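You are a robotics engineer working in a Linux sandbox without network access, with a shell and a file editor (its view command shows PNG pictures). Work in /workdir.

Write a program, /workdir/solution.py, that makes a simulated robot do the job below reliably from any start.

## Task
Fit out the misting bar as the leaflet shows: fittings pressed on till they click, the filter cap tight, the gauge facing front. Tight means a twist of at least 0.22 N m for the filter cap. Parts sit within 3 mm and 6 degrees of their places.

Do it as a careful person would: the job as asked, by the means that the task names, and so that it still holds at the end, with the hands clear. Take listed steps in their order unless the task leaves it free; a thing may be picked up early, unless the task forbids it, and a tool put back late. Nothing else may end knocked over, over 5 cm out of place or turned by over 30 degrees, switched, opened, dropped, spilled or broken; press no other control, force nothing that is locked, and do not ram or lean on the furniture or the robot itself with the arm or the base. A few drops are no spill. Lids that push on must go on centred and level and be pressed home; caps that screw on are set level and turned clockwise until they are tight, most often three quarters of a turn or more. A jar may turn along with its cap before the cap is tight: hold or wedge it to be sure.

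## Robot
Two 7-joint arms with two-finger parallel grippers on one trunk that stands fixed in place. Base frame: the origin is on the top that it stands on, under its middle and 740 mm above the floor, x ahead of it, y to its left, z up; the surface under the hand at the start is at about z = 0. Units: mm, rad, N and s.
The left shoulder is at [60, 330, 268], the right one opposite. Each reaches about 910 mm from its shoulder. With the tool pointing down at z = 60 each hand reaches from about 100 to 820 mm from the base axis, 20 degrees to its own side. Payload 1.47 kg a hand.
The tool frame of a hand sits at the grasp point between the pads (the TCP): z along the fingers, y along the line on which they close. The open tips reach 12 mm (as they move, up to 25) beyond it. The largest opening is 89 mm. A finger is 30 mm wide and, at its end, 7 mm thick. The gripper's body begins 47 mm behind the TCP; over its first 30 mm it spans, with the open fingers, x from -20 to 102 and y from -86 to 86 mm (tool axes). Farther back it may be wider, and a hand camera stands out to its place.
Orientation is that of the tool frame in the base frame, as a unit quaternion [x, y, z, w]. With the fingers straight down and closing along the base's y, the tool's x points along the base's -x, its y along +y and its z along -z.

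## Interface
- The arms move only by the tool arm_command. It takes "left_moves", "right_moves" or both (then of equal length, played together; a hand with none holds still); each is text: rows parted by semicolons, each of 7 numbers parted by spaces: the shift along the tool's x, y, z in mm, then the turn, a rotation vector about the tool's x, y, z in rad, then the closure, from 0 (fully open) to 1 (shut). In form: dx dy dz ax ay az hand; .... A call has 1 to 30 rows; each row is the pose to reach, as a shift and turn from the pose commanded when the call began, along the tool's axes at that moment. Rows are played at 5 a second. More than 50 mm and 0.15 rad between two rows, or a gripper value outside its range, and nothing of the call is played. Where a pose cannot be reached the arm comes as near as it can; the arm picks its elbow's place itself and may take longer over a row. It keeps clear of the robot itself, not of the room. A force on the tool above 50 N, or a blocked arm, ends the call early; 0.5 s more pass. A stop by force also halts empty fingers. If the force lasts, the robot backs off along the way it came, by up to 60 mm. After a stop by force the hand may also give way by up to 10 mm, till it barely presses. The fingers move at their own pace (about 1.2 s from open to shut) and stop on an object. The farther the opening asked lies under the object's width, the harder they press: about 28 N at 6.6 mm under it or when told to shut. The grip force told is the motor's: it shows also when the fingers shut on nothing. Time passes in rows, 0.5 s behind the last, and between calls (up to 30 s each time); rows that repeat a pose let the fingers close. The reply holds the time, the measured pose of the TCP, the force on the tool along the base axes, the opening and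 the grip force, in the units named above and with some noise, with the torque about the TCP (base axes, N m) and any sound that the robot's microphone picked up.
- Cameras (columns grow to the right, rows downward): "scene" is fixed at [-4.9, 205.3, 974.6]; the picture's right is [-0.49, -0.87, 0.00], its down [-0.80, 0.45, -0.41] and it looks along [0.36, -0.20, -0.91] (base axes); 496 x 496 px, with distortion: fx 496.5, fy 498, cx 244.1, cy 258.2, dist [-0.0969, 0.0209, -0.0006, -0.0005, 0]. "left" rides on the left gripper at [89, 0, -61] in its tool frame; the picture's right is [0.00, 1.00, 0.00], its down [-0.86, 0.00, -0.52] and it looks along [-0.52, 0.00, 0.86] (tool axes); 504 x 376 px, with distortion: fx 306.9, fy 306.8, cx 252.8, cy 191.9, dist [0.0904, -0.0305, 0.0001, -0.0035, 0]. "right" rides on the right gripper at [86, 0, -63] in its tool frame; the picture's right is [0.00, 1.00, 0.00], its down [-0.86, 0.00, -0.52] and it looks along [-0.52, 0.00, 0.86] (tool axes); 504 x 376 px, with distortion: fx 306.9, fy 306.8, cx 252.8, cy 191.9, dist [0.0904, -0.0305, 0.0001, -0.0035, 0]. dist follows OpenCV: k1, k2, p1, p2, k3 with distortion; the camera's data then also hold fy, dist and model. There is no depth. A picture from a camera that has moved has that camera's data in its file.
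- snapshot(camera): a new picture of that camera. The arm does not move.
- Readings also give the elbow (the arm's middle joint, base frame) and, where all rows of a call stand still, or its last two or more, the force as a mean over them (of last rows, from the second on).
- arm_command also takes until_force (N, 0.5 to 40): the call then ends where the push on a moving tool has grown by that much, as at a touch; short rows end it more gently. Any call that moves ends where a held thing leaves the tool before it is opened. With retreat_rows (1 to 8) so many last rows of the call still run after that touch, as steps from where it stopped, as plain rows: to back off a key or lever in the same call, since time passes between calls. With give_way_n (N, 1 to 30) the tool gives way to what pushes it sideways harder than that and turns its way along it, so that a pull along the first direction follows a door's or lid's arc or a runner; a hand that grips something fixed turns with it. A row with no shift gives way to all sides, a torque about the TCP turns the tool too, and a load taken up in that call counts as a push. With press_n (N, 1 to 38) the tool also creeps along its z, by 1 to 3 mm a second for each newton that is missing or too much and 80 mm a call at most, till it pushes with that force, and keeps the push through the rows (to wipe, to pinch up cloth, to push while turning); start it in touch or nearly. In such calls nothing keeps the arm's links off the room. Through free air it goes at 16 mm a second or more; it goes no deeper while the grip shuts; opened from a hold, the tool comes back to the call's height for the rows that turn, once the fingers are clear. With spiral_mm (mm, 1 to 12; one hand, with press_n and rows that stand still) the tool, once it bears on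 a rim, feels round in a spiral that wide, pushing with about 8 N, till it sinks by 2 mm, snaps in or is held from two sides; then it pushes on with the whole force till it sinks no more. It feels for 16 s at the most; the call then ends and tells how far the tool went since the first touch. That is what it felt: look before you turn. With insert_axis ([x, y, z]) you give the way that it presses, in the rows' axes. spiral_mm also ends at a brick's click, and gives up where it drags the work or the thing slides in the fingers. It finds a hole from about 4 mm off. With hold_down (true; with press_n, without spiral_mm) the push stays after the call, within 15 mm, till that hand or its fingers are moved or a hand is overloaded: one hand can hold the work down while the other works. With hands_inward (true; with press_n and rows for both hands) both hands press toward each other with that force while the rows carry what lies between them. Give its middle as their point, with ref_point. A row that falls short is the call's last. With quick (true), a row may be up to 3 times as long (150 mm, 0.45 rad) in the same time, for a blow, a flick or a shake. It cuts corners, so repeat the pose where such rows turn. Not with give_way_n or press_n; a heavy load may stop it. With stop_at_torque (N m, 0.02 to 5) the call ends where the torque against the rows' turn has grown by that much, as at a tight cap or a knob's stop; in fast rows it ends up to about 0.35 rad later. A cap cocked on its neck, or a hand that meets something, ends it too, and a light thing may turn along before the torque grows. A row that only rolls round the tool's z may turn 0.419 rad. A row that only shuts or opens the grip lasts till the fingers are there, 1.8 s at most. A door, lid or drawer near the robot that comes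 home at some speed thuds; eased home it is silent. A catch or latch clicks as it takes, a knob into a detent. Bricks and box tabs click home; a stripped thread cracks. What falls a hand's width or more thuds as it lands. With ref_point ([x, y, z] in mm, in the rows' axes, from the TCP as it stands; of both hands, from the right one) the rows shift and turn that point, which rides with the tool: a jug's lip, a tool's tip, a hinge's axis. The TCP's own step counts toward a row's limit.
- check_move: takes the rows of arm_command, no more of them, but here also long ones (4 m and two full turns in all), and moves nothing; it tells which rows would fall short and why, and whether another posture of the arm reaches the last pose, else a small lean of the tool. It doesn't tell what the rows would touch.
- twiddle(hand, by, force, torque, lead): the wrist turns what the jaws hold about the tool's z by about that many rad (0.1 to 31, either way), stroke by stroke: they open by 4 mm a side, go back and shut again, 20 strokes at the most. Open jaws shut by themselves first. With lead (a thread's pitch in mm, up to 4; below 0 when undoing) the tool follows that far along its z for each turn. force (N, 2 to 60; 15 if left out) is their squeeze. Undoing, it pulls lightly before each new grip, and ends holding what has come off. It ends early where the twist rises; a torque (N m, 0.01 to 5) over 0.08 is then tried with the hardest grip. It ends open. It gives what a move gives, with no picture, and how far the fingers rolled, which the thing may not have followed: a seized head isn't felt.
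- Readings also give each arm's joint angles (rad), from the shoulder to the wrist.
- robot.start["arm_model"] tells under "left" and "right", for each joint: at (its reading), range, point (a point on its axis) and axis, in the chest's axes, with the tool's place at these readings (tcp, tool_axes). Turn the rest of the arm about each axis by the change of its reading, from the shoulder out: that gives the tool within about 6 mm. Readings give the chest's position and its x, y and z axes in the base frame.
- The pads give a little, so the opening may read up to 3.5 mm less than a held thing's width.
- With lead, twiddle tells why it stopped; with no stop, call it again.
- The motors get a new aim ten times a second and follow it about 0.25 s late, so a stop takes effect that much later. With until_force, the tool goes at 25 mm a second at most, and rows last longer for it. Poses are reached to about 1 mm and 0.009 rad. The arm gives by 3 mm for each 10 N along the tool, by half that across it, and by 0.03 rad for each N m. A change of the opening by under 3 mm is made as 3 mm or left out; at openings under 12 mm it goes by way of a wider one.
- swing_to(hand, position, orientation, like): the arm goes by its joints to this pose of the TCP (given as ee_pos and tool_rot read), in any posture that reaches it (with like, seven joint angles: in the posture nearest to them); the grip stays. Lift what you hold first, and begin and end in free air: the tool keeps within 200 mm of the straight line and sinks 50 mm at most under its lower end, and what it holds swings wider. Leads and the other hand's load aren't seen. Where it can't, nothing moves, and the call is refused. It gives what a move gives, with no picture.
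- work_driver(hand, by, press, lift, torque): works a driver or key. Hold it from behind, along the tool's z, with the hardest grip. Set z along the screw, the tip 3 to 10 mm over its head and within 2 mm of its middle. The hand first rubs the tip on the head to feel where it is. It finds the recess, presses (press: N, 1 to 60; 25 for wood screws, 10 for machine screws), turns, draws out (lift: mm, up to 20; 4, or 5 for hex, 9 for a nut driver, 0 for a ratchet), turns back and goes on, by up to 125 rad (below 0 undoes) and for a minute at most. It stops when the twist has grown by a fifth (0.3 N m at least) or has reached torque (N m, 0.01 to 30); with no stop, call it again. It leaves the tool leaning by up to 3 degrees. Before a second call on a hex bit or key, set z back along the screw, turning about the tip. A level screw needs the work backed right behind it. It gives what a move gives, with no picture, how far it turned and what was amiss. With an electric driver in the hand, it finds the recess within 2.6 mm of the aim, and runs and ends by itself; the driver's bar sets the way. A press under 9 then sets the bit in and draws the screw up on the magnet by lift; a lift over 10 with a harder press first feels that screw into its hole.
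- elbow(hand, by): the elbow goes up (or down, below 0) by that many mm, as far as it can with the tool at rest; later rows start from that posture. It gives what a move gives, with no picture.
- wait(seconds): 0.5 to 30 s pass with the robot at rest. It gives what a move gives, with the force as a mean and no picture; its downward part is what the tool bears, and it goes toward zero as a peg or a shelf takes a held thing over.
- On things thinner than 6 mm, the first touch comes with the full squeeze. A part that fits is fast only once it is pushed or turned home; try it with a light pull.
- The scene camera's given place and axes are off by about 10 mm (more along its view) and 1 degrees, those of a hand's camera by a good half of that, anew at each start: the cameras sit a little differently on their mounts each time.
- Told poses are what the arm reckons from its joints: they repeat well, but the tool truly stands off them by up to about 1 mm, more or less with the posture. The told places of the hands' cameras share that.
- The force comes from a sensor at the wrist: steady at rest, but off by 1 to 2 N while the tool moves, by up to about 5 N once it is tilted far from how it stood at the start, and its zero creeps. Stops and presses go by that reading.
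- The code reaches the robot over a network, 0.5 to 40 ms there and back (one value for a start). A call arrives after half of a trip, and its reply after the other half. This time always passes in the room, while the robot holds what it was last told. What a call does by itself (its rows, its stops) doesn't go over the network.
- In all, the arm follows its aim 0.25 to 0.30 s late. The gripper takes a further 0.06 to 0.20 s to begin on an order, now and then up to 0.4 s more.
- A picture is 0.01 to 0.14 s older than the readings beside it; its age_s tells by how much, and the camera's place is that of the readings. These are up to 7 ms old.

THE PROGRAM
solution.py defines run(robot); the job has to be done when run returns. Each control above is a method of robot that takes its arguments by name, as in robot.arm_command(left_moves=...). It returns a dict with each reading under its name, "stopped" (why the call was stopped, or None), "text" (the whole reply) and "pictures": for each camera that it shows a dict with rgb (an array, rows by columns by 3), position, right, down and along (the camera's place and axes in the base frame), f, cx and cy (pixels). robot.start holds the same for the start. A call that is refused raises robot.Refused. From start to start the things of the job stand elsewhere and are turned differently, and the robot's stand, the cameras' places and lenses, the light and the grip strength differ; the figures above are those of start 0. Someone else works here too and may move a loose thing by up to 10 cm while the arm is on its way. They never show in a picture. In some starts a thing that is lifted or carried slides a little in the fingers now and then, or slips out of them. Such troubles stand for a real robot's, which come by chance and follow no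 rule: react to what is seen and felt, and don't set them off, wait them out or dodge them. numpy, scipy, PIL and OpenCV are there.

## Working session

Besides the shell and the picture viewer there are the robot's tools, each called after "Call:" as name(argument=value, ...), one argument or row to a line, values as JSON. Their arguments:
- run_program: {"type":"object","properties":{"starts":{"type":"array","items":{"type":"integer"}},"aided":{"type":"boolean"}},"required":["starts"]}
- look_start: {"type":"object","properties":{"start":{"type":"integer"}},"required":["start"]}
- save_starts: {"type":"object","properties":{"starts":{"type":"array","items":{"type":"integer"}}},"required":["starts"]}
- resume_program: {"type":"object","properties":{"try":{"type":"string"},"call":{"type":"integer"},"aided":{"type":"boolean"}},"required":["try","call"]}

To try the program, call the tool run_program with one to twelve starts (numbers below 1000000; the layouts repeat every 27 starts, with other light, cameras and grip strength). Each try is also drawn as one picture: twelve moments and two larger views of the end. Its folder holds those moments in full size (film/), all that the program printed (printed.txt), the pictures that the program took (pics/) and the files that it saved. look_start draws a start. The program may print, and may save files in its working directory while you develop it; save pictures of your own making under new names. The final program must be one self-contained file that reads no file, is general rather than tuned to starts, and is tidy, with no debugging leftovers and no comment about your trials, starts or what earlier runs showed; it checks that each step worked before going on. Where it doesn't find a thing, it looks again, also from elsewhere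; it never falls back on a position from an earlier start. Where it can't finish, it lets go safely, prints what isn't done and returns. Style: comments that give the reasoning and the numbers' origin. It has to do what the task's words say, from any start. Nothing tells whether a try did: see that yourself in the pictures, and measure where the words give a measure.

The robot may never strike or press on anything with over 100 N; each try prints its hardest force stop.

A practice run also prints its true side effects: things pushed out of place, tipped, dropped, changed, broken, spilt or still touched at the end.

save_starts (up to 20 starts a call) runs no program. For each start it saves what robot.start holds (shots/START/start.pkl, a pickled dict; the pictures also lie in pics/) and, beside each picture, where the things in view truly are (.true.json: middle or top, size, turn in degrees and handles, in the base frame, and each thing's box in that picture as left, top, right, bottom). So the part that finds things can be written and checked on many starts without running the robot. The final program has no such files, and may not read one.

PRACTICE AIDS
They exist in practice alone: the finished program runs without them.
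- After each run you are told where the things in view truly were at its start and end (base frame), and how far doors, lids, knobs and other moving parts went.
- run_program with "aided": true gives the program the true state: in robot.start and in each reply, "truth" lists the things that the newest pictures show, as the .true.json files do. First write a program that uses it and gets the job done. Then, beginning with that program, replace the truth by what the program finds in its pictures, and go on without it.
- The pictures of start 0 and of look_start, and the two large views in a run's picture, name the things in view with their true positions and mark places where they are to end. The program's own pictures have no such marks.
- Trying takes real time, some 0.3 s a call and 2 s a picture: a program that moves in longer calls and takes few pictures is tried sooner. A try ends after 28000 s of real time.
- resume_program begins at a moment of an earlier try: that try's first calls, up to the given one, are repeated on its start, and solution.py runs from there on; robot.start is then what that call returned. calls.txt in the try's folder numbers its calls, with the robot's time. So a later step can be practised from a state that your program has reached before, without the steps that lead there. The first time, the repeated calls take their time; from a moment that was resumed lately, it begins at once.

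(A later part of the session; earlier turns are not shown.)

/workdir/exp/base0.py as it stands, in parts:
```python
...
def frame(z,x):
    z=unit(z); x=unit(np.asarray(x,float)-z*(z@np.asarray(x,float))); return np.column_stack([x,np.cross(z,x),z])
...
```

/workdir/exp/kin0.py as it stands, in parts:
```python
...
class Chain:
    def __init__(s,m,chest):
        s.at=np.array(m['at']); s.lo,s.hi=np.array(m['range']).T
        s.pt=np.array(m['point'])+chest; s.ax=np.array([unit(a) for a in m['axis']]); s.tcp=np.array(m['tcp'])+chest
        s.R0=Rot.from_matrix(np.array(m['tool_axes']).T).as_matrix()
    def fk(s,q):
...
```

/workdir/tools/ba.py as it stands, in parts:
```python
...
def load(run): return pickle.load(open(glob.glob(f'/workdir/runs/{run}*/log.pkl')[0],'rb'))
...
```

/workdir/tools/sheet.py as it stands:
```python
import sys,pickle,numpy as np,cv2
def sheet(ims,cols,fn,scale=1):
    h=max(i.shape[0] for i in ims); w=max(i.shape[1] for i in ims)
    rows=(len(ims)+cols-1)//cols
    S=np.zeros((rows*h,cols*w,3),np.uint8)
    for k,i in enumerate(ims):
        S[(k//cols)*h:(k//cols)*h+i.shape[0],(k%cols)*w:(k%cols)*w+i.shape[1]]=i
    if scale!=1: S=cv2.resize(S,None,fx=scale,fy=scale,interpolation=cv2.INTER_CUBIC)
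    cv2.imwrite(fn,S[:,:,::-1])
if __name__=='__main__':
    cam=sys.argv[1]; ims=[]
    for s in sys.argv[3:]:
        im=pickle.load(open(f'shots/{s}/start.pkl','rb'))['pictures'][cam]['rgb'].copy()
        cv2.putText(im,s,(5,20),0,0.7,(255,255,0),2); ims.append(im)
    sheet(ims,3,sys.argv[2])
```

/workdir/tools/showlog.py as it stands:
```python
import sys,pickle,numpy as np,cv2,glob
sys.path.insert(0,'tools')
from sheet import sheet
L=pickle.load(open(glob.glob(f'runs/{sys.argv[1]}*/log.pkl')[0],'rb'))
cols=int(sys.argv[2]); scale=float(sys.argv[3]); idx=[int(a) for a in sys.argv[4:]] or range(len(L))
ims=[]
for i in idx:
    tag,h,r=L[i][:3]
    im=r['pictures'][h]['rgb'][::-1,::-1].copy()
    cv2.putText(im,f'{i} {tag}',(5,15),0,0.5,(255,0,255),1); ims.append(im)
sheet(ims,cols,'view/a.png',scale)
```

```bash
mkdir -p /workdir/src && cd /workdir && cat > src/a_geometry.py <<'E'
import cv2
import numpy as np
from scipy.spatial.transform import Rotation

# --------------------------------------------------------------------------------------
# Geometry. A pose is a 4 x 4 matrix; every helper also takes stacks of them.
# --------------------------------------------------------------------------------------

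X, Y, UP = np.eye(3)
DEG = np.pi / 180


class Setback(Exception):
    """A step did not go as planned; the caller looks again and tries anew."""


def length(v):
    return np.linalg.norm(v, axis=-1)


def unit(v):
    return np.asarray(v, float) / np.maximum(length(v), 1e-9)[..., None]


def dot(a, b):
    return (a * b).sum(-1)


def angle(a, b):
    return np.arccos(np.clip(dot(unit(a), unit(b)), -1, 1))


def pose(place=(0, 0, 0), axes=np.eye(3)):
    place, axes = np.asarray(place, float), np.asarray(axes, float)
    result = np.zeros(np.broadcast_shapes(place.shape[:-1], axes.shape[:-2]) + (4, 4))
    result[..., :3, :3], result[..., :3, 3], result[..., 3, 3] = axes, place, 1
    return result


def turn(axis, by):
    """The pose that turns about a unit axis through the origin (Rodrigues' formula)."""
    cross = np.cross(np.eye(3), axis)
    by = np.asarray(by, float)[..., None, None]
    return pose(axes=np.eye(3) + np.sin(by) * cross + (1 - np.cos(by)) * cross @ cross)


def twist(step):
    """The pose of a shift (first three numbers) and a rotation vector (last three)."""
    step = np.asarray(step, float)
    return pose(step[..., :3], Rotation.from_rotvec(step[..., 3:]).as_matrix())


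def step_of(frame):
    """The inverse of twist()."""
    return np.concatenate([frame[..., :3, 3], Rotation.from_matrix(frame[..., :3, :3]).as_rotvec()], -1)


def inverse(frame):
    axes = np.swapaxes(frame[..., :3, :3], -1, -2)
    return pose(-(axes @ frame[..., :3, 3:])[..., 0], axes)


def carry(frame, points):
    """Points given in a frame, as seen from outside it."""
    points = np.asarray(points, float)
    if points.ndim == 1:
        return frame[..., :3, :3] @ points + frame[..., :3, 3]
    return points @ np.swapaxes(frame[..., :3, :3], -1, -2) + frame[..., None, :3, 3]


def raised(frame, height):
    return pose(np.multiply.outer(height, UP)) @ frame


def heading(direction):
    return np.arctan2(direction[..., 1], direction[..., 0])


def grid(*ranges):
    """Every combination of the values, one column for each range."""
    return [g.ravel() for g in np.meshgrid(*[np.asarray(r) for r in ranges], indexing="ij")]


def circle(count):
    return np.arange(count) * 2 * np.pi / count


def box_distance(points, low, high):
    """Distance from points to a box along the axes; below zero inside it."""
    out = np.maximum(low - points, points - high)
    return length(np.maximum(out, 0)) + np.minimum(out.max(-1), 0)


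def box_corners(low, high):
    return np.column_stack(grid(*zip(low, high))).astype(float)


FINGERS_DOWN = pose(axes=np.diag([-1, 1, -1]))


def leaning_tools(yaws, leans, toward):
    """Tool orientations: fingers down, turned by a yaw, then leant toward a heading."""
    yaw, lean, way = grid(yaws, leans, toward)
    keep = (lean > 0) | (way == way[0])
    yaw, lean, way = yaw[keep], lean[keep], way[keep]
    return turn(UP, way) @ turn(Y, lean) @ turn(UP, yaw - way) @ FINGERS_DOWN
E
cat > src/b_kit.py <<'E'


# --------------------------------------------------------------------------------------
# The things of the job, built from convex pieces. Sizes are the kit's, in mm, measured in
# calibrated pictures. A part's z runs from its foot (the end that goes on) to its top.
# --------------------------------------------------------------------------------------

SIDES = 24  # a round piece's facets: they stray from the circle by under 1 % of its radius


class Piece:
    """A convex solid between two polygons, with points along its edges."""

    def __init__(self, colour, lower, upper, spacing):
        self.colour, count = colour, len(lower)
        self.corners = np.vstack([lower, upper])
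        self.middle = self.corners.mean(0)
        after = np.roll(np.arange(count), -1)
        end = np.cross(lower[1] - lower[0], lower[2] - lower[1])
        normals = unit(np.vstack([np.cross(lower[after] - lower, upper - lower), end, end]))
        anchors = np.vstack([lower, lower[0], upper[0]])
        normals *= np.sign(dot(normals, anchors - self.middle))[:, None]
        self.planes = np.column_stack([normals, -dot(normals, anchors)])
        side = np.arange(count)
        start, stop = np.vstack([lower, upper, lower]), np.vstack([lower[after], upper[after], upper])
        faces = np.column_stack([np.tile(side, 3), np.r_[[count] * count, [count + 1] * count, (side - 1) % count]])
        shares = np.maximum(1, np.round(length(stop - start) / spacing)).astype(int)
        edge = np.repeat(np.arange(len(shares)), shares)
        along = np.concatenate([(np.arange(n) + 0.5) / n for n in shares])
        self.points = start[edge] + (stop - start)[edge] * along[:, None]
        self.tangents, self.normals = unit(stop - start)[edge], normals[faces[edge]]


def drum(colour, z0, z1, r0, r1=None, frame=pose(), sides=SIDES):
    ring = np.column_stack([np.sin(circle(sides)), np.cos(circle(sides)), np.zeros(sides)])
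    ends = [carry(frame, ring * r + UP * z) for z, r in ((z0, r0), (z1, r1 or r0))]
    return Piece(colour, *ends, spacing=2.0)


def block(colour, low, high, frame=pose()):
    corners = carry(frame, box_corners(low, high))
    return Piece(colour, corners[[0, 4, 6, 2]], corners[[1, 5, 7, 3]], spacing=8.0)


class Shape:
    """Pieces for the cameras; balls (x, y, z, radius) and slabs for keeping clear."""

    def __init__(self, pieces, balls=(), slabs=()):
        self.pieces, self.slabs = list(pieces), list(slabs)
        self.balls = np.reshape(balls, (-1, 4))
        self.colours = np.array([p.colour for p in pieces])
        self.owner = np.concatenate([[k] * len(p.points) for k, p in enumerate(pieces)])
        self.points, self.tangents, self.normals = (
            np.concatenate([getattr(p, name) for p in pieces]) for name in ("points", "tangents", "normals"))
        self.planes = np.array([np.resize(p.planes, (SIDES + 2, 4)) for p in pieces])
        self.middles = np.array([p.middle for p in pieces])
        self.radii = np.array([length(p.corners - p.middle).max() for p in pieces])
        self.corners = np.vstack([p.corners for p in pieces])
        self.middle = (self.corners.min(0) + self.corners.max(0)) / 2


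def rod(start, stop, radius):
    """Balls in a row, close enough to stand for a rod."""
    count = 2 + int(length(np.subtract(stop, start)) / max(0.8 * radius, 4))
    return [(*p, radius) for p in np.linspace(start, stop, count)]


def hoop(frame, radius, thickness):
    """Balls round the rim of a disc and one in its middle."""
    ring = np.column_stack([np.sin(circle(12)), np.cos(circle(12)), np.zeros(12)]) * (radius - thickness)
    return [(*p, thickness) for p in carry(frame, np.vstack([ring, [0, 0, 0]]))]


def slab(colour, low, high, frame=pose()):
    """A block that is kept clear of as a whole and, with balls of no size, by its edges."""
    piece = block(colour, low, high, frame)
    upper = piece.points[carry(inverse(frame), piece.points)[:, 2] > high[2] - 0.01]
    return piece, [(*p, 0) for p in upper], (frame, np.array(low, float), np.array(high, float))


def turned(profile):
    """A lathe-turned part from its sections (colour, from z, to z, radius[, upper radius])."""
    balls = []
    for _, z0, z1, *radii in profile:
        r = max(radii)
        if r > 11:
            balls += [b for z in np.linspace(z0 + 4, z1 - 4, 1 + int((z1 - z0) / 10)) for b in hoop(pose(UP * z), r + 0.5, 5)]
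        else:
            inset = min(0.5 * r, (z1 - z0) / 2)
            balls += rod(UP * (z0 + inset), UP * (z1 - inset), r + 0.3)
    return Shape([drum(*section) for section in profile], balls)


def riser_profile(colour, tall):
    return [(colour, 0, 16, 5.7), (colour, 16, 20, 10.3), (colour, 20, tall - 24, 6.4),
            ("black", tall - 24, tall - 11, 8.3), ("black", tall - 11, tall, 4.3)]


def nozzle_profile(colour):
    # The hexagon at the foot counts as round, midway between its flats and its corners.
    return [(colour, 0, 11.5, 8.9), (colour, 11.5, 17, 8.5), (colour, 17, 20.5, 8.5, 3), ("none", 20.5, 26, 1.3),
            (colour, 26, 30, 2, 8.5), (colour, 30, 32, 8.5)]


STOPPER = [("white", 0, 16, 5.7), ("white", 16, 21, 10.3), ("white", 21, 37, 7.5)]
SCREEN = [("blue", 0, 6, 12), ("metal", 6, 44, 11.5), ("blue", 44, 50, 12)]
CAP = [("blue", 0, 26, 24.5)]
COUPLING = [("brass", 0, 22, 13.2), ("brass", 22, 34, 9.9), ("brass", 34, 54, 6.5, 5.5)]
GAUGE_STEM = [("brass", 0, 16, 5.7), ("brass", 16, 20, 8.5), ("brass", 20, 30, 6)]
DIAL = pose(UP * 51) @ turn(X, 90 * DEG)  # its z looks out of the face, along the gauge's -y


def gauge_shape():
    stem = turned(GAUGE_STEM)
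    dial = [drum("metal", -10, 10, 21, frame=DIAL), drum("white", 10, 10.2, 19.5, frame=DIAL)]
    balls = [b for z in (-5.5, 5.5) for b in hoop(DIAL @ pose(UP * z), 21.5, 5.5)]
    return Shape(stem.pieces + dial, [*stem.balls, *balls])


def tap_shape():
    # Six lobes, two of them along y, as in the leaflet's view from above.
    return Shape([drum("red", 0, 16, 17, sides=6)], hoop(pose(UP * 8), 17.5, 8.5))


# The stand's frame: the middle of its plate, x toward the bend, the front toward -y.
ROW = 36.0
RING_TOP = 52.7
RINGS = {"white": -120.0, "green": -50.0, "yellow": 20.0, "red": 90.0}
INLET, TAP_STEM, HOUSING, GAUGE_SOCKET = -120.0, -55.0, 25.0, 100.0


def stand_shape():
    plate, balls, plate_slab = slab("none", (-150, -65, 0), (150, 65, 4))
    posts = [(x, ROW, section) for colour, x in RINGS.items() for section in (
        ("none", 12, RING_TOP - 8, 12), (colour, RING_TOP - 8, RING_TOP, 13), ("black", RING_TOP, RING_TOP + 0.1, 7.5))]
    posts += [(INLET, -ROW, ("none", 12, 45, 12)), (INLET, -ROW, ("brass", 45, 63, 7)),
              (TAP_STEM, -ROW, ("none", 12, 47, 14)), (TAP_STEM, -ROW, ("brass", 47, 58.5, 3.8)),
              (HOUSING, -ROW, ("none", 12, 74, 18.5)), (GAUGE_SOCKET, -ROW, ("none", 12, RING_TOP, 13))]
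    pieces = [plate]
    for x, y, section in posts:
        pieces.append(drum(*section, frame=pose((x, y, 0))))
        if section[2] - section[1] > 1:
            balls += [(x + u, y + v, z, r) for u, v, z, r in turned([section]).balls]
    for start, stop in (((-120, ROW), (135, ROW)), ((-120, -ROW), (135, -ROW)), ((135, -ROW), (135, ROW))):
        run = np.subtract(stop, start)
        pieces.append(drum("none", 0, length(run), 10, frame=pose((*start, 22)) @ turn(UP, heading(run)) @ turn(Y, 90 * DEG)))
        balls += rod((*start, 22), (*stop, 22), 14)  # the pipe with its clips
    return Shape(pieces, balls, [plate_slab])


BOARD_TOP, RACK_TOP = 9.0, 27.0


def board_shape():
    """A board with the rack along its +x side."""
    parts = [slab("wood", (-100, -120, 0), (100, 120, BOARD_TOP)), slab("rack", (66, -80, BOARD_TOP), (94, 80, RACK_TOP))]
    return Shape([p[0] for p in parts], parts[0][1] + parts[1][1], [p[2] for p in parts])


def leaflet_shape():
    """The sheet on its prop: the origin in the middle of its lower edge, leaning toward +x."""
    sheet = turn(Y, -57 * DEG)
    piece, balls, sheet_slab = slab("white", (0, -210, -3), (316, 210, 0), sheet)
    return Shape([piece], balls, [sheet_slab, (pose(), np.array([90., -210, 0]), np.array([193., 210, 130]))])


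class Thing:
    """A shape and where it stands, once that is known."""

    def __init__(self, name, shape):
        self.name, self.shape, self.pose = name, shape, None

    @property
    def middle(self):
        return carry(self.pose, self.shape.middle)
E
cat > src/d_space.py <<'E'


# --------------------------------------------------------------------------------------
# Keeping clear. A light thing is pushed away without any force stop, so every pose and
# path is checked against a model of the hand and of everything that was seen.
# --------------------------------------------------------------------------------------

WIDEST = 88.8
PAD_HALF, PAD_LENGTH = 15.0, 37.0


def tip_reach(gap):
    """How far the fingertips stand beyond the TCP: they swing on an arc (found by touch)."""
    return np.interp(gap, [0, 20, 40, 60, WIDEST], [25.2, 26.1, 25.2, 22.1, 13.1])


def finger_boxes(gap):
    """Pad, its backing and the knuckle of both fingers, as (low, high) in the tool frame."""
    tip, y = tip_reach(gap), gap / 2
    one = [((-15.5, y, tip - PAD_LENGTH), (15.5, y + 6.5, tip)),
           ((-8.5, y, tip - 41), (8.5, y + 13, tip - 7)),
           ((-15, y + 1, tip - 53), (15, y + 32, tip - 39)),
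           ((-16, y + 1, -72), (16, min(y + 51, 89), tip - 51))]
    other = [((lo[0], -hi[1], lo[2]), (hi[0], -lo[1], hi[2])) for lo, hi in one]
    return np.array(one + other, float)


# Palm, body, the block at its back, camera, camera stalk and wrist, each 3 mm over size.
BODY_BOXES = np.array([((-25, -55, -78), (34, 55, -42)), ((-40, -55, -153), (40, 55, -72)),
                       ((-61, -18, -121), (-30, 18, -75)), ((69, -16, -100), (113, 16, -59)),
                       ((33, -16, -128), (92, 16, -88)), ((-42, -53, -200), (42, 53, -150))], float)

# The arms' own columns and the pole between them, with the berth that the robot keeps.
ROBOT_BALLS = np.array(rod((60, 330, -20), (60, 330, 290), 78) + rod((60, -330, -20), (60, -330, 290), 78)
                       + rod((20, 0, 0), (20, 0, 90), 85) + rod((0, 0, 90), (-60, 0, 700), 60))


class Space:
    """The obstacles of the moment, in the base frame."""

    def __init__(self, things, balls=ROBOT_BALLS, floor=0.0):
        things = [t for t in things if t.pose is not None]
        self.floor = floor
        self.balls = np.vstack([np.reshape(balls, (-1, 4))] + [moved_balls(t.pose, t.shape.balls) for t in things])
        self.slabs = [(inverse(t.pose @ frame), low, high) for t in things for frame, low, high in t.shape.slabs]

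    def from_flats(self, points):
        """Distance from points to the table and the slabs."""
        room = points[..., 2] - self.floor
        for into, low, high in self.slabs:
            room = np.minimum(room, box_distance(carry(into, points), low, high))
        return room

    def round_balls(self, balls, ignore_robot=False):
        """The room left round each set of balls (sets, balls, 4)."""
        room = (self.from_flats(balls[..., :3]) - balls[..., 3]).min(-1)
        others = self.balls[len(ROBOT_BALLS):] if ignore_robot else self.balls
        if len(others):
            for k in range(balls.shape[1]):
                centres = balls[:, k, :3]
                square = dot(centres, centres)[:, None] - 2 * centres @ others[:, :3].T + dot(others[:, :3], others[:, :3])
                room = np.minimum(room, (np.sqrt(np.abs(square)) - others[:, 3]).min(-1) - balls[:, k, 3])
        return room

    def round_hand(self, tools, gap, enough=30.0):
        """The room left round the hand at each tool pose, counted up to `enough`."""
        boxes = np.vstack([finger_boxes(gap), BODY_BOXES])
        corners = np.vstack([box_corners(*box) for box in boxes])
        room = np.minimum(self.from_flats(carry(tools, corners)).min(-1), enough)
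        live = np.flatnonzero(room > -1)
        points = carry(inverse(tools[live]), self.balls[:, :3])
        near = box_distance(points, corners.min(0), corners.max(0)) - self.balls[:, 3] < enough
        tool, ball = np.nonzero(near)
        points = points[tool, ball]
        gaps = np.min([box_distance(points, *box) for box in boxes], 0) - self.balls[ball, 3]
        np.minimum.at(room, live[tool], gaps)
        return room


def moved_balls(frames, balls):
    centres = carry(frames, balls[:, :3])
    return np.concatenate([centres, np.broadcast_to(balls[:, 3:], centres.shape[:-1] + (1,))], -1)


class Chain:
    """An arm's kinematics, from the joint axes that the robot tells at the start."""

    def __init__(self, model, chest):
        self.at = np.array(model["at"])
        self.low, self.high = np.array(model["range"]).T
        self.points = carry(chest, model["point"] + [model["tcp"]])
        self.axes = unit(np.array(model["axis"]) @ chest[:3, :3].T)
        self.tool = chest[:3, :3] @ Rotation.from_matrix(np.transpose(model["tool_axes"])).as_matrix()
        self.shoulder = self.points[0]
        self.crosses = np.array([np.cross(np.eye(3), axis) for axis in self.axes])

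    def forward(self, joints):
        """Tool poses, and the points and axes of the joints, for a stack of postures."""
        change = (joints - self.at)[..., None, None]
        turns = np.eye(3) + np.sin(change) * self.crosses + (1 - np.cos(change)) * (self.crosses @ self.crosses)
        axes, place = np.eye(3), np.tile(self.shoulder, (len(joints), 1))
        places, lines = [], []
        for j in range(7):
            axes = axes @ turns[:, j]
            places.append(place)
            lines.append(axes @ self.axes[j])
            place = place + axes @ (self.points[j + 1] - self.points[j])
        return pose(place, axes @ self.tool), np.stack(places, 1), np.stack(lines, 1)

    def solve(self, tools, joints):
        """Damped Newton steps to the tool poses. The third joint keeps the elbow's swivel."""
        joints, error = joints.copy(), np.ones(len(joints))
        live = np.arange(len(joints))
        for _ in range(30):
            reached, places, lines = self.forward(joints[live])
            swing = Rotation.from_matrix(tools[live, :3, :3] @ np.swapaxes(reached[:, :3, :3], 1, 2)).as_rotvec()
            miss = np.hstack([(tools[live, :3, 3] - reached[:, :3, 3]) / 300, swing])  # 300 mm count as 1 rad
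            error[live] = np.abs(miss).max(1)
            rates = np.concatenate([np.cross(lines, reached[:, None, :3, 3] - places) / 300, lines], 2)
            rates[:, 2] = 0
            step = (rates @ np.linalg.solve(np.swapaxes(rates, 1, 2) @ rates + 1e-3 * np.eye(6), miss[..., None]))[..., 0]
            joints[live] += step / np.maximum(1, 2 * np.abs(step).max(1, keepdims=True))
            live = live[error[live] > 3e-4]
            if not len(live):
                break
        joints[:, ::2] = (joints[:, ::2] + np.pi) % (2 * np.pi) - np.pi
        return joints, error < 2e-3

    def strain(self, joints):
        """How awkward postures are: near a limit, folded, stretched or with a straight wrist."""
        spare = np.minimum(joints - self.low, self.high - joints)
        cost = (0.6 * np.abs(joints[:, 2]) + 5 * np.maximum(0.45 - spare, 0).sum(1)
                + 5 * np.maximum(0.6 - joints[:, 5], 0) + 3 * np.maximum(joints[:, 3] - 2.4, 0))
        return np.where((spare.min(1) < 0.12) | (joints[:, 5] < 0.3) | (joints[:, 3] < 0.25), np.inf, cost)

    def link_balls(self, joints):
        """Balls round the elbow, the forearm and the wrist."""
        tools, places, _ = self.forward(joints)
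        elbow, wrist, flange = places[:, 3], places[:, 5], places[:, 6]
        centres = [elbow + (wrist - elbow) * share for share in np.linspace(0, 1, 6)]
        centres += [flange, carry(tools, (0, 0, -200)), carry(tools, (0, 0, -250))]
        radii = np.broadcast_to([[75.], [70], [65], [65], [65], [65], [48], [48], [58]], (len(joints), 9, 1))
        return np.concatenate([np.stack(centres, 1), radii], 2)

    def postures(self, tools, space, rise=0.0):
        """For each tool pose the easiest posture, at the top of a straight rise, and its strain."""
        swivels = np.array([0, -0.5, 0.5, -1.0, 1.0])
        index, swivel = grid(np.arange(len(tools)), swivels)
        wrists = carry(tools, (0, 0, -247))[index] - self.shoulder
        joints = np.zeros((len(index), 7))
        joints[:, 0] = self.axes[0, 2] * heading(wrists) - 0.6 * swivel
        joints[:, 2], joints[:, 3], joints[:, 5] = swivel, 1.6, 1.4
        joints[:, 6] = step_of(inverse(self.forward(joints)[0]) @ tools[index])[:, 5] * self.roll_sense()
        cost = np.zeros(len(index))
        for height in sorted({0.0, rise}):
            live = np.flatnonzero(np.isfinite(cost))
            if not len(live):
                break
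            solved, reached = self.solve(raised(tools[index[live]], height), joints[live])
            room = space.round_balls(self.link_balls(solved))
            jumped = (np.abs(solved - joints[live]).max(1) > 1.2) & (height > 0)
            strain = self.strain(solved) + np.maximum(25 - room, 0) / 20
            cost[live] = np.where(reached & (room > 3) & ~jumped, np.maximum(cost[live], strain), np.inf)
            joints[live] = solved
        best = cost.reshape(-1, len(swivels)).argmin(1) + np.arange(len(tools)) * len(swivels)
        return joints[best], cost[best]

    def roll_sense(self):
        return np.sign(self.axes[6] @ self.tool[:, 2])
E
cat > src/e_hand.py <<'E'


# --------------------------------------------------------------------------------------
# Moving a hand.
# --------------------------------------------------------------------------------------


class Hand:
    """One arm with its gripper and camera. `link.reply` holds the newest readings."""

    def __init__(self, side, link):
        self.side, self.link, self.robot = side, link, link.robot
        start = link.reply
        chest = pose(start["chest position"], np.transpose(start["chest axes"]))
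        self.chain = Chain(link.robot.start["arm_model"][side], chest)
        self.outward = np.sign(self.chain.shoulder[1])
        self.opening = WIDEST  # the opening that was last asked for
        self.load = np.zeros((0, 4))  # balls round what it holds, in the tool frame
        self.correction = pose()  # from the camera's told place to its true one
        self.calibrated = False

    def reading(self, name):
        return np.array(self.link.reply[f"{self.side}_{name}"], float)

    @property
    def pose(self):
        return pose(self.reading("ee_pos"), Rotation.from_quat(self.reading("tool_rot")).as_matrix())

    @property
    def joints(self):
        return self.reading("joint angles")

    @property
    def gap(self):
        return float(self.reading("finger_gap"))

    def play(self, steps, **options):
        """Plays rows of shifts and turns along the tool's axes; returns why they stopped."""
        closure = np.clip(1 - self.opening / WIDEST, 0, 1)
        rows = ";".join(" ".join(f"{v:.4f}" for v in (*step, closure)) for step in steps)
        return self.link.call("arm_command", **{f"{self.side}_moves": rows}, **options)["stopped"]

    def rows_to(self, target, stride):
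        step = step_of(inverse(self.pose) @ target)
        count = int(np.clip(np.ceil(max(length(step[:3]) / stride, length(step[3:]) / 0.12)), 1, 30))
        return np.outer(np.arange(1, count + 1) / count, step)

    def glide(self, target, stride=40.0):
        """A straight move through free air. Rows count from the commanded pose, so taking
        the step from the measured one also takes out the arm's standing error."""
        stopped = self.play(self.rows_to(target, stride))
        if stopped or length(self.pose[:3, 3] - target[:3, 3]) > 5:
            raise Setback(f"the {self.side} hand did not get there: {stopped or 'out of reach'}")

    def feel(self, target, force, stride=3.0):
        """A slow straight move that ends at a touch; returns whether there was one."""
        return bool(self.play(self.rows_to(target, stride), until_force=force))

    def shift(self, by, rows=1, **options):
        """A step along the base axes from the commanded pose, for use under load."""
        step = np.r_[self.pose[:3, :3].T @ by, 0, 0, 0]
        return self.play(np.outer(np.arange(1, rows + 1) / rows, step), **options)

    def grip(self, opening):
        if abs(opening - self.opening) > 0.5:
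            self.opening = opening
            self.play(np.zeros((1, 6)))

    def room_along(self, start, stop, space):
        """The least room on the way between two postures, or none if the robot would not
        take that way: it keeps within 200 mm of the straight line and sinks 50 mm at most."""
        joints = np.linspace(start, stop, 3 + int(np.abs(stop - start).max() / 0.1))
        tools = self.chain.forward(joints)[0]
        places = tools[:, :3, 3]
        line = places[-1] - places[0]
        share = np.clip((places - places[0]) @ line / max(line @ line, 1e-6), 0, 1)
        if (length(places - places[0] - np.outer(share, line)).max() > 170
                or places[:, 2].min() < min(places[0, 2], places[-1, 2]) - 40):
            return -np.inf
        room = np.minimum(space.round_hand(tools, self.gap), space.round_balls(self.chain.link_balls(joints)))
        if len(self.load):
            room = np.minimum(room, space.round_balls(moved_balls(tools, self.load)))
        # The ends are what they are; on the way no less room than there is accepted.
        return room.min() - min(20, room[0] - 2, room[-1] - 2)

    def tucked(self, joints):
        """A high, elbow-up posture, fingers down, that faces the same way as the one given."""
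        wrist = self.chain.forward(joints[None])[1][0, 5] - self.chain.shoulder
        return np.array([self.chain.axes[0, 2] * heading(wrist), -0.3, 0, 1.3, 0, 1.6, joints[6]])

    def travel(self, goal, space):
        """Swings to a posture, straight if there is room, else by way of higher ones."""
        start = self.joints
        if np.abs(goal - start).max() < 0.01:
            return
        ends = self.tucked(start), self.tucked(goal)
        between = (ends[0] + ends[1]) / 2
        ways = [[], [(between + (start + goal) / 2) / 2], [between], [ends[0]], [ends[1]], ends, [ends[0], between, ends[1]]]
        for way in ways:
            stops = [self.joints, *way, goal]
            if all(self.room_along(a, b, space) >= 0 for a, b in zip(stops, stops[1:])):
                try:
                    for joints in stops[1:]:
                        self.swing(joints)
                    return
                except self.robot.Refused:
                    continue
        raise Setback(f"no free way for the {self.side} hand")

    def swing(self, joints):
        tool = self.chain.forward(joints[None])[0][0]
        reply = self.link.call("swing_to", hand=self.side, position=tool[:3, 3].tolist(), like=joints.tolist(),
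                               orientation=Rotation.from_matrix(tool[:3, :3]).as_quat().tolist())
        if reply["stopped"]:
            raise Setback(f"the {self.side} hand's swing was stopped: {reply['stopped']}")

    def rest_posture(self):
        """Tucked up and turned out to its own side, clear of the other arm's work."""
        joints = self.tucked(self.joints)
        joints[0] = self.chain.axes[0, 2] * self.outward * 65 * DEG
        return joints


class Link:
    """Passes calls to the robot and keeps the newest readings and sounds."""

    def __init__(self, robot):
        self.robot, self.reply, self.sounds = robot, robot.start, []

    def call(self, name, **arguments):
        self.reply = getattr(self.robot, name)(**arguments)
        if self.reply.get("heard"):
            self.sounds.append(str(self.reply["heard"]))
        return self.reply
E
cat > /tmp/t.py <<'E'
import pickle,time
exec(''.join(open(f'/workdir/src/{n}.py').read() for n in ('a_geometry','b_kit','d_space','e_hand')))
np.set_printoptions(precision=2,suppress=True,linewidth=170)
class R: start=pickle.load(open('/workdir/shots/0/start.pkl','rb'))
l=Link(R)
for s in ('left','right'):
    h=Hand(s,l); print(h.chain.forward(h.joints[None])[0][0]-h.pose)
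    for q in (h.tucked(h.joints),h.rest_posture()):
        T,P,_=h.chain.forward(q[None]); print(q,T[0,:3,3],T[0,:3,2],P[0,3],P[0,5])
    st=Thing('s',stand_shape()); st.pose=pose((277,-33,0)); b=Thing('b',board_shape()); b.pose=pose((310,290,0)); lf=Thing('l',leaflet_shape()); lf.pose=pose((470,0,0))
    sp=Space([st,b,lf]); print(len(sp.balls))
    tools=pose((300,100,90))@leaning_tools(circle(12),[0,.4,.8],circle(8)); t=time.time(); r=sp.round_hand(tools,30); print(len(tools),time.time()-t,(r>0).mean())
    t=time.time(); q,c=h.chain.postures(tools,sp,120.); print(time.time()-t,np.isfinite(c).mean(),np.median(c))
E
python3 /tmp/t.py
```

```text
[[-0.    0.   -0.   -0.12]
 [ 0.    0.    0.   -0.16]
 [ 0.    0.   -0.   -0.56]
 [ 0.    0.    0.    0.  ]]
[-0.08 -0.3   0.    1.3   0.    1.6  -2.44] [461.02 360.67 641.28] [ 0.51  0.04 -0.86] [ 23.66 327.17 563.32] [269.2  345.94 813.61]
[-1.13 -0.3   0.    1.3   0.    1.6  -2.44] [229.97 694.42 641.28] [ 0.22  0.47 -0.86] [ 44.54 296.89 563.32] [148.69 520.05 813.61]
1061
204 0.05242514610290527 0.9901960784313726
0.16433954238891602 0.8480392156862745 0.7644103651415981
[[ 0.    0.    0.    0.88]
 [ 0.   -0.    0.   -0.4 ]
 [-0.    0.    0.    0.03]
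 [ 0.    0.    0.    0.  ]]
[ 0.64 -0.3   0.    1.3   0.    1.6  -2.48] [383.01 -90.32 641.33] [ 0.41  0.31 -0.86] [  30.73 -351.85  563.4 ] [ 228.57 -204.95  813.65]
[-1.13 -0.3   0.    1.3   0.    1.6  -2.48] [ 230.   -694.7   641.33] [ 0.22 -0.47 -0.86] [  44.57 -297.06  563.4 ] [ 148.73 -520.38  813.65]
1061
204 0.04046463966369629 0.9901960784313726
0.12580466270446777 0.8431372549019608 0.0
```

```bash
cd /workdir && python3 - <<'E'
import re
s=open('src/d_space.py').read()
s=s.replace('''+ 5 * np.maximum(0.6 - joints[:, 5], 0) + 3 * np.maximum(joints[:, 3] - 2.4, 0))''','''+ 5 * np.maximum(0.6 - joints[:, 5], 0) + 3 * np.maximum(np.abs(joints[:, 3] - 1.85) - 0.85, 0))''')
s=s.replace("(joints[:, 3] < 0.25)","(joints[:, 3] < 0.65)").replace("swivel, 1.6, 1.4","swivel, 1.9, 1.3")
open('src/d_space.py','w').write(s)
s=open('src/e_hand.py').read()
s=s.replace("-0.3, 0, 1.3, 0, 1.6,","-0.3, 0, 1.8, 0, np.pi - 1.5,")
s=s.replace('''        self.correction = pose()''','''        self.mount = inverse(self.pose) @ told_camera(start["pictures"][side])
        self.correction = pose()''')
s=s.replace('''    def rest_posture(self):''','''    def viewpoint(self, target, distance, space, taken=(), berth=20.0):
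        """A posture from which the camera sees a point from a direction unlike those taken."""
        tools = leaning_tools(circle(12), [0, 17 * DEG, 34 * DEG], circle(6))
        # The target is put 9 degrees off the picture's middle, on the side away from the fingers.
        sights = (tools @ self.mount)[:, :3, :3] @ unit([0, -0.16, 1])
        eyes = target - sights * distance
        tools[:, :3, 3] = eyes - tools[:, :3, :3] @ self.mount[:3, 3]
        good = (space.round_hand(tools, self.opening) >= berth) & (sights[:, 2] < -0.6)
        if len(self.load):
            good &= space.round_balls(moved_balls(tools, self.load)) >= berth
        tools, sights = tools[good], sights[good]
        if not len(tools):
            return None
        joints, cost = self.chain.postures(tools, space)
        cost += 0.25 * np.abs(joints - self.joints).max(1) + 1.5 * angle(sights, -UP) ** 2
        if len(taken):
            cost += 5 * np.maximum(0.7 - angle(sights[:, None], np.array(taken)).min(1), 0)
        return joints[cost.argmin()] if np.isfinite(cost.min()) else None

    def rest_posture(self):''')
s=s.replace('''class Hand:''','''def told_camera(picture):
    axes = np.column_stack([picture["right"], picture["down"], picture["along"]])
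    return pose(picture["position"], Rotation.from_matrix(axes).as_matrix())


class Hand:''')
open('src/e_hand.py','w').write(s)
E
cat > exp/collect.py <<'E'
import pickle,traceback,time
def truth_all(T,reply):
    for t in reply.get('truth',[]):
        n=t['name']
        if n=='ware board': n+=' L' if t['centre'][1]>T.get('misting bar stand',{'centre':[0,0]})['centre'][1] else ' R'
        T[n]=t
def run(robot):
    link=Link(robot); hands={s:Hand(s,link) for s in ('left','right')}; log=[]; T={}
    truth_all(T,robot.start)
    def snap(h,tag):
        r=robot.snapshot(camera=h.side); truth_all(T,r); log.append((tag,h.side,{'pictures':r['pictures']},{k:v for k,v in link.reply.items() if k not in('pictures','truth','arm_model')}))
        return told_camera(r['pictures'][h.side])
    def idle(o): return np.vstack([ROBOT_BALLS,o.chain.link_balls(o.joints[None])[0]])
    def world():
        th=[]
        for n,t in T.items():
            c=np.array(t['centre'],float); y=t['yaw']*DEG
            if n=='misting bar stand': a=Thing(n,stand_shape()); a.pose=pose((c[0],c[1],0))@turn(UP,y)
            elif n.startswith('ware'): a=Thing(n,board_shape()); a.pose=pose((c[0],c[1],0))@turn(UP,y+np.pi/2)
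            elif n=='leaflet': a=Thing(n,leaflet_shape()); a.pose=pose((c[0],c[1],0))@turn(UP,y+np.pi/2)@pose((-96.5,0,0))
            else:
                a=Thing(n,Shape([drum('none',0,1,1)],rod((0,0,0),(0,0,t['foot_top_z'][1]-10),40 if n!='tea towel' else 50))); a.pose=pose((c[0],c[1],0))
            th.append(a)
        return th
    def looks(h,o,target,dist,n,tag):
        taken=[]
        for k in range(n):
            sp=Space(world(),idle(o)); q=h.viewpoint(np.array(target,float),dist,sp,taken)
            if q is None: print('no view',h.side,tag); return
            try: h.travel(q,sp)
            except Setback as e: print(e,tag); continue
            if abs(h.joints-q).max()>0.1: print('posture off',tag,h.joints-q)
            taken.append(unit(target-snap(h,tag)[:3,3]))
    try:
        for h in hands.values():
            p=h.pose; h.glide(raised(p,max(0,350-p[2,3])))
        for s,o in (('right','left'),('left','right')):
            h,o=hands[s],hands[o]
            if s=='right': o.travel(o.rest_posture(),Space([],idle(h),floor=270))
            sp=Space([],idle(o),floor=270)
            for y in (480,250,0):
                q=h.viewpoint(np.array([360,y*h.outward,0.]),480,sp)
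                if q is None: print('no view',y); continue
                h.travel(q,sp); snap(h,'high')
            S=np.array(T['misting bar stand']['centre'],float)
            for d in (260,340,420):
                if h.viewpoint(S,d,Space(world(),idle(o))) is not None: break
            looks(h,o,S,d,5,'stand')
            B=np.array(T['ware board '+s[0].upper()]['centre'],float)
            looks(h,o,B,380,4,'board')
            for n,t in list(T.items()):
                c=np.array(t['centre'],float)
                if n in('misting bar stand','leaflet','tea towel') or n.startswith('ware') or 'riser' in n and 'red' not in n or (c[1]-S[1])*h.outward<0: continue
                looks(h,o,c,230,1,n)
            h.travel(h.rest_posture(),Space(world(),idle(o)))
    except Exception: traceback.print_exc()
    pickle.dump(log,open('log.pkl','wb')); pickle.dump(T,open('truth.pkl','wb')); print(len(log),link.reply['t'])
E
cat src/a_geometry.py src/b_kit.py src/d_space.py src/e_hand.py exp/collect.py > solution.py; python3 /tmp/t.py 2>&1 | grep -v '^ *\[.*\]\]*$' ; python3 -c "
import pickle; s=pickle.load(open('shots/0/start.pkl','rb')); print({k:v for k,v in s['pictures']['left'].items() if k!='rgb'}, s['left_tool_rot'], s['left_ee_pos'])"
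```

```text
1061
204 0.05675339698791504 0.9901960784313726
0.15914130210876465 0.8480392156862745 0.06611310355720329
1061
204 0.04383230209350586 0.9901960784313726
0.1355271339416504 0.8431372549019608 0.0
{'position': array([263.7, 298.5, 410.1]), 'right': array([ 8.0e-04,  1.0e+00, -3.6e-03]), 'down': array([0.8552, 0.0012, 0.5183]), 'along': array([ 0.5183, -0.0035, -0.8552]), 'f': 306.9, 'cx': 252.8, 'cy': 191.9, 'fy': 306.8, 'dist': array([ 0.0904, -0.0305,  0.0001, -0.0035,  0.    ]), 'model': 'radial', 'age_s': 0.082} [-0.001, 1.0, -0.002, 0.0] [353.2, 298.1, 349.0]
```

Call:
run_program(
  starts=[1,19],
  aided=true,
)

```text
start 1: the program ran to its end; ended at 12 s after 9 calls; force stops 0; side effects: none; picture: runs/014_start1/film.png
truly, at the start (base frame, mm): misting bar stand middle [268.0, 6.0, 37.0], turned -22.0 degrees; filter screen middle [330.0, -179.0, 34.0], turned -81.0 degrees; red riser pipe middle [327.0, 214.0, 18.0], turned 20.0 degrees; red mist nozzle middle [232.0, 240.0, 18.0], turned 86.0 degrees; yellow riser pipe middle [371.0, 303.0, 61.0], turned -84.0 degrees; yellow mist nozzle middle [400.0, 208.0, 18.0], turned -19.0 degrees; green riser pipe middle [365.0, 362.0, 74.0], turned -84.0 degrees; green mist nozzle middle [442.0, 295.0, 9.0], turned -121.0 degrees; filter cap middle [314.0, -350.0, 22.0], turned 31.0 degrees; pressure gauge middle [409.0, -338.0, 19.0], turned 114.0 degrees; end stopper middle [252.0, -248.0, 20.0], turned -152.0 degrees; tap grip middle [175.0, 211.0, 15.0], turned -50.0 degrees; hose coupling middle [334.0, 265.0, 21.0], turned 67.0 degrees; leaflet middle [552.0, 23.0, 133.0], turned -89.0 degrees; ware board middle [292.0, 294.0, 13.0], turned -84.0 degrees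; ware board middle [308.0, -265.0, 13.0], turned -91.0 degrees
truly, at the end (base frame, mm): misting bar stand middle [268.0, 6.0, 37.0], turned -22.0 degrees; filter screen middle [330.0, -179.0, 34.0], turned -81.0 degrees; red riser pipe middle [327.0, 214.0, 18.0], turned 20.0 degrees; red mist nozzle middle [232.0, 240.0, 18.0], turned 86.0 degrees; yellow riser pipe middle [371.0, 303.0, 61.0], turned -84.0 degrees; yellow mist nozzle middle [400.0, 208.0, 18.0], turned -19.0 degrees; green riser pipe middle [365.0, 362.0, 74.0], turned -84.0 degrees; green mist nozzle middle [442.0, 295.0, 9.0], turned -121.0 degrees; filter cap middle [314.0, -350.0, 22.0], turned 31.0 degrees; pressure gauge middle [409.0, -338.0, 19.0], turned 114.0 degrees; end stopper middle [252.0, -248.0, 20.0], turned -152.0 degrees; tap grip middle [175.0, 211.0, 15.0], turned -50.0 degrees; hose coupling middle [334.0, 265.0, 21.0], turned 67.0 degrees; leaflet middle [552.0, 23.0, 133.0], turned -89.0 degrees; ware board middle [308.0, -265.0, 13.0], turned -91.0 degrees
Traceback (most recent call last):
  File "solution.py", line 656, in run
    if h.viewpoint(S,d,Space(world(),idle(o))) is not None: break
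                             ~~~~~^^
  File "solution.py", line 626, in world
    c=np.array(t['centre'],float); y=t['yaw']*DEG
                                     ~^^^^^^^
KeyError: 'yaw'
3 12.2

start 19: the program ran to its end; ended at 9 s after 9 calls; force stops 0; side effects: none; picture: runs/014_start19/film.png
truly, at the start (base frame, mm): misting bar stand middle [279.0, 243.0, 37.0], turned -91.0 degrees; red riser pipe middle [351.0, 595.0, 19.0], turned -13.0 degrees; red mist nozzle middle [262.0, 600.0, 18.0], turned 107.0 degrees; yellow riser pipe middle [384.0, 551.0, 61.0], turned -97.0 degrees; yellow mist nozzle middle [150.0, 600.0, 9.0], turned 3.0 degrees; green riser pipe middle [391.0, 611.0, 74.0], turned -97.0 degrees; green mist nozzle middle [428.0, 569.0, 16.0], turned -14.0 degrees; filter cap middle [289.0, -73.0, 22.0], turned -59.0 degrees; pressure gauge middle [447.0, -91.0, 13.0], turned -40.0 degrees; end stopper middle [420.0, 117.0, 11.0], turned 108.0 degrees; tap grip middle [402.0, 402.0, 8.0], turned -98.0 degrees; hose coupling middle [331.0, 528.0, 21.0], turned -179.0 degrees; ware board middle [304.0, 562.0, 13.0], turned -97.0 degrees; ware board middle [308.0, -55.0, 13.0], turned -90.0 degrees; leaflet middle [562.0, 220.0, 133.0], turned -87.0 degrees
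truly, at the end (base frame, mm): misting bar stand middle [279.0, 243.0, 37.0], turned -91.0 degrees; filter screen middle [197.0, 17.0, 34.0], turned 47.0 degrees; red riser pipe middle [351.0, 595.0, 19.0], turned -13.0 degrees; red mist nozzle middle [262.0, 600.0, 18.0], turned 107.0 degrees; yellow riser pipe middle [384.0, 551.0, 61.0], turned -97.0 degrees; yellow mist nozzle middle [150.0, 600.0, 9.0], turned 3.0 degrees; green riser pipe middle [391.0, 611.0, 74.0], turned -97.0 degrees; green mist nozzle middle [428.0, 569.0, 16.0], turned -14.0 degrees; filter cap middle [289.0, -73.0, 22.0], turned -59.0 degrees; pressure gauge middle [447.0, -91.0, 13.0], turned -40.0 degrees; end stopper middle [420.0, 117.0, 11.0], turned 108.0 degrees; tap grip middle [402.0, 402.0, 8.0], turned -98.0 degrees; hose coupling middle [331.0, 528.0, 21.0], turned -179.0 degrees; ware board middle [308.0, -55.0, 13.0], turned -90.0 degrees; leaflet middle [562.0, 220.0, 133.0], turned -87.0 degrees; ware board middle [304.0, 562.0, 13.0], turned -97.0 degrees
Traceback (most recent call last):
  File "solution.py", line 656, in run
    if h.viewpoint(S,d,Space(world(),idle(o))) is not None: break
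                             ~~~~~^^
  File "solution.py", line 626, in world
    c=np.array(t['centre'],float); y=t['yaw']*DEG
                                     ~^^^^^^^
KeyError: 'yaw'
3 9.3
```

```bash
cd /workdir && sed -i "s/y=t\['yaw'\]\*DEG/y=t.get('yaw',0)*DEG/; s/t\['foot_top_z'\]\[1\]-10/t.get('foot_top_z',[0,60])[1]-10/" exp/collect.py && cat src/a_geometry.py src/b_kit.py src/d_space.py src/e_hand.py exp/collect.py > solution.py
```

```text
(no output)
```

Call:
run_program(
  starts=[1,19],
  aided=true,
)

```text
start 1: the program ran to its end; ended at 106 s after 103 calls; force stops 0; side effects: none; picture: runs/015_start1/film.png
truly, at the start (base frame, mm): misting bar stand middle [268.0, 6.0, 37.0], turned -22.0 degrees; filter screen middle [330.0, -179.0, 34.0], turned -81.0 degrees; red riser pipe middle [327.0, 214.0, 18.0], turned 20.0 degrees; red mist nozzle middle [232.0, 240.0, 18.0], turned 86.0 degrees; yellow riser pipe middle [371.0, 303.0, 61.0], turned -84.0 degrees; yellow mist nozzle middle [400.0, 208.0, 18.0], turned -19.0 degrees; green riser pipe middle [365.0, 362.0, 74.0], turned -84.0 degrees; green mist nozzle middle [442.0, 295.0, 9.0], turned -121.0 degrees; filter cap middle [314.0, -350.0, 22.0], turned 31.0 degrees; pressure gauge middle [409.0, -338.0, 19.0], turned 114.0 degrees; end stopper middle [252.0, -248.0, 20.0], turned -152.0 degrees; tap grip middle [175.0, 211.0, 15.0], turned -50.0 degrees; hose coupling middle [334.0, 265.0, 21.0], turned 67.0 degrees; leaflet middle [552.0, 23.0, 133.0], turned -89.0 degrees; ware board middle [292.0, 294.0, 13.0], turned -84.0 degrees; ware board middle [308.0, -265.0, 13.0], turned -91.0 degrees
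truly, at the end (base frame, mm): misting bar stand middle [268.0, 6.0, 37.0], turned -22.0 degrees; filter screen middle [330.0, -179.0, 34.0], turned -81.0 degrees; red riser pipe middle [327.0, 214.0, 18.0], turned 20.0 degrees; yellow riser pipe middle [371.0, 303.0, 61.0], turned -84.0 degrees; yellow mist nozzle middle [400.0, 208.0, 18.0], turned -19.0 degrees; green riser pipe middle [365.0, 362.0, 74.0], turned -84.0 degrees; green mist nozzle middle [442.0, 295.0, 9.0], turned -121.0 degrees; filter cap middle [314.0, -350.0, 22.0], turned 31.0 degrees; pressure gauge middle [409.0, -338.0, 19.0], turned 114.0 degrees; end stopper middle [252.0, -248.0, 20.0], turned -152.0 degrees; hose coupling middle [334.0, 265.0, 21.0], turned 67.0 degrees; tea towel middle [283.0, -554.0, 18.0], its own corners [[276.0, -541.0, 1.0], [230.0, -646.0, 5.0], [239.0, -639.0, 14.0], [391.0, -478.0, 1.0]], 30% lying open
no free way for the right hand stand
no free way for the right hand stand
posture off stand [-0.3314163  -0.00545294  0.328       0.00387716  0.00946058 -0.00080376
 -0.00929073]
posture off stand [-0.21027283  0.00438568  0.215      -0.00536904 -0.01087428  0.00297152
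  0.01033663]
32 106.1

start 19: the program ran to its end; ended at 90 s after 77 calls; force stops 0; side effects: none; picture: runs/015_start19/film.png
truly, at the start (base frame, mm): misting bar stand middle [279.0, 243.0, 37.0], turned -91.0 degrees; red riser pipe middle [351.0, 595.0, 19.0], turned -13.0 degrees; red mist nozzle middle [262.0, 600.0, 18.0], turned 107.0 degrees; yellow riser pipe middle [384.0, 551.0, 61.0], turned -97.0 degrees; yellow mist nozzle middle [150.0, 600.0, 9.0], turned 3.0 degrees; green riser pipe middle [391.0, 611.0, 74.0], turned -97.0 degrees; green mist nozzle middle [428.0, 569.0, 16.0], turned -14.0 degrees; filter cap middle [289.0, -73.0, 22.0], turned -59.0 degrees; pressure gauge middle [447.0, -91.0, 13.0], turned -40.0 degrees; end stopper middle [420.0, 117.0, 11.0], turned 108.0 degrees; tap grip middle [402.0, 402.0, 8.0], turned -98.0 degrees; hose coupling middle [331.0, 528.0, 21.0], turned -179.0 degrees; ware board middle [304.0, 562.0, 13.0], turned -97.0 degrees; ware board middle [308.0, -55.0, 13.0], turned -90.0 degrees; leaflet middle [562.0, 220.0, 133.0], turned -87.0 degrees
truly, at the end (base frame, mm): misting bar stand middle [279.0, 243.0, 37.0], turned -91.0 degrees; red riser pipe middle [351.0, 595.0, 19.0], turned -13.0 degrees; red mist nozzle middle [262.0, 600.0, 18.0], turned 107.0 degrees; yellow riser pipe middle [384.0, 551.0, 61.0], turned -97.0 degrees; yellow mist nozzle middle [150.0, 600.0, 9.0], turned 3.0 degrees; green riser pipe middle [391.0, 611.0, 74.0], turned -97.0 degrees; green mist nozzle middle [428.0, 569.0, 16.0], turned -14.0 degrees; filter cap middle [289.0, -73.0, 22.0], turned -59.0 degrees; pressure gauge middle [447.0, -91.0, 13.0], turned -40.0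 degrees; end stopper middle [420.0, 117.0, 11.0], turned 108.0 degrees; tap grip middle [402.0, 402.0, 8.0], turned -98.0 degrees; hose coupling middle [331.0, 528.0, 21.0], turned -179.0 degrees; leaflet middle [479.0, -680.0, 133.0], turned -90.0 degrees; ware board middle [304.0, 562.0, 13.0], turned -97.0 degrees
posture off filter screen [-2.11833600e-01  3.46471237e-04  2.13000000e-01  3.24731681e-04
 -3.88692772e-03  6.46121937e-05  5.23695149e-03]
posture off board [-0.158969   -0.00186951  0.157       0.00152496  0.0061774  -0.00402568
 -0.00768372]
34 90.3
```

```bash
cd /workdir; ls runs | tail -3; python3 tools/showlog.py 015_start1/ 6 0.66
```

```text
014_start19
015_start1
015_start19Traceback (most recent call last):
  File "/workdir/tools/showlog.py", line 4, in <module>
    L=pickle.load(open(glob.glob(f'runs/{sys.argv[1]}*/log.pkl')[0],'rb'))
                       ~~~~~~~~~~~~~~~~~~~~~~~~~~~~~~~~~~~~~~~~~^^^
IndexError: list index out of range
```

```bash
cd /workdir; sed -i "s#runs/{sys.argv\[1\]}\*/log.pkl')\[0\]#runs/{sys.argv[1]}*/log.pkl')[0] if '_' not in sys.argv[1] else f'runs/{sys.argv[1]}/log.pkl'#" tools/showlog.py; python3 tools/showlog.py 015_start19 6 0.66
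```

```text
(no output)
```

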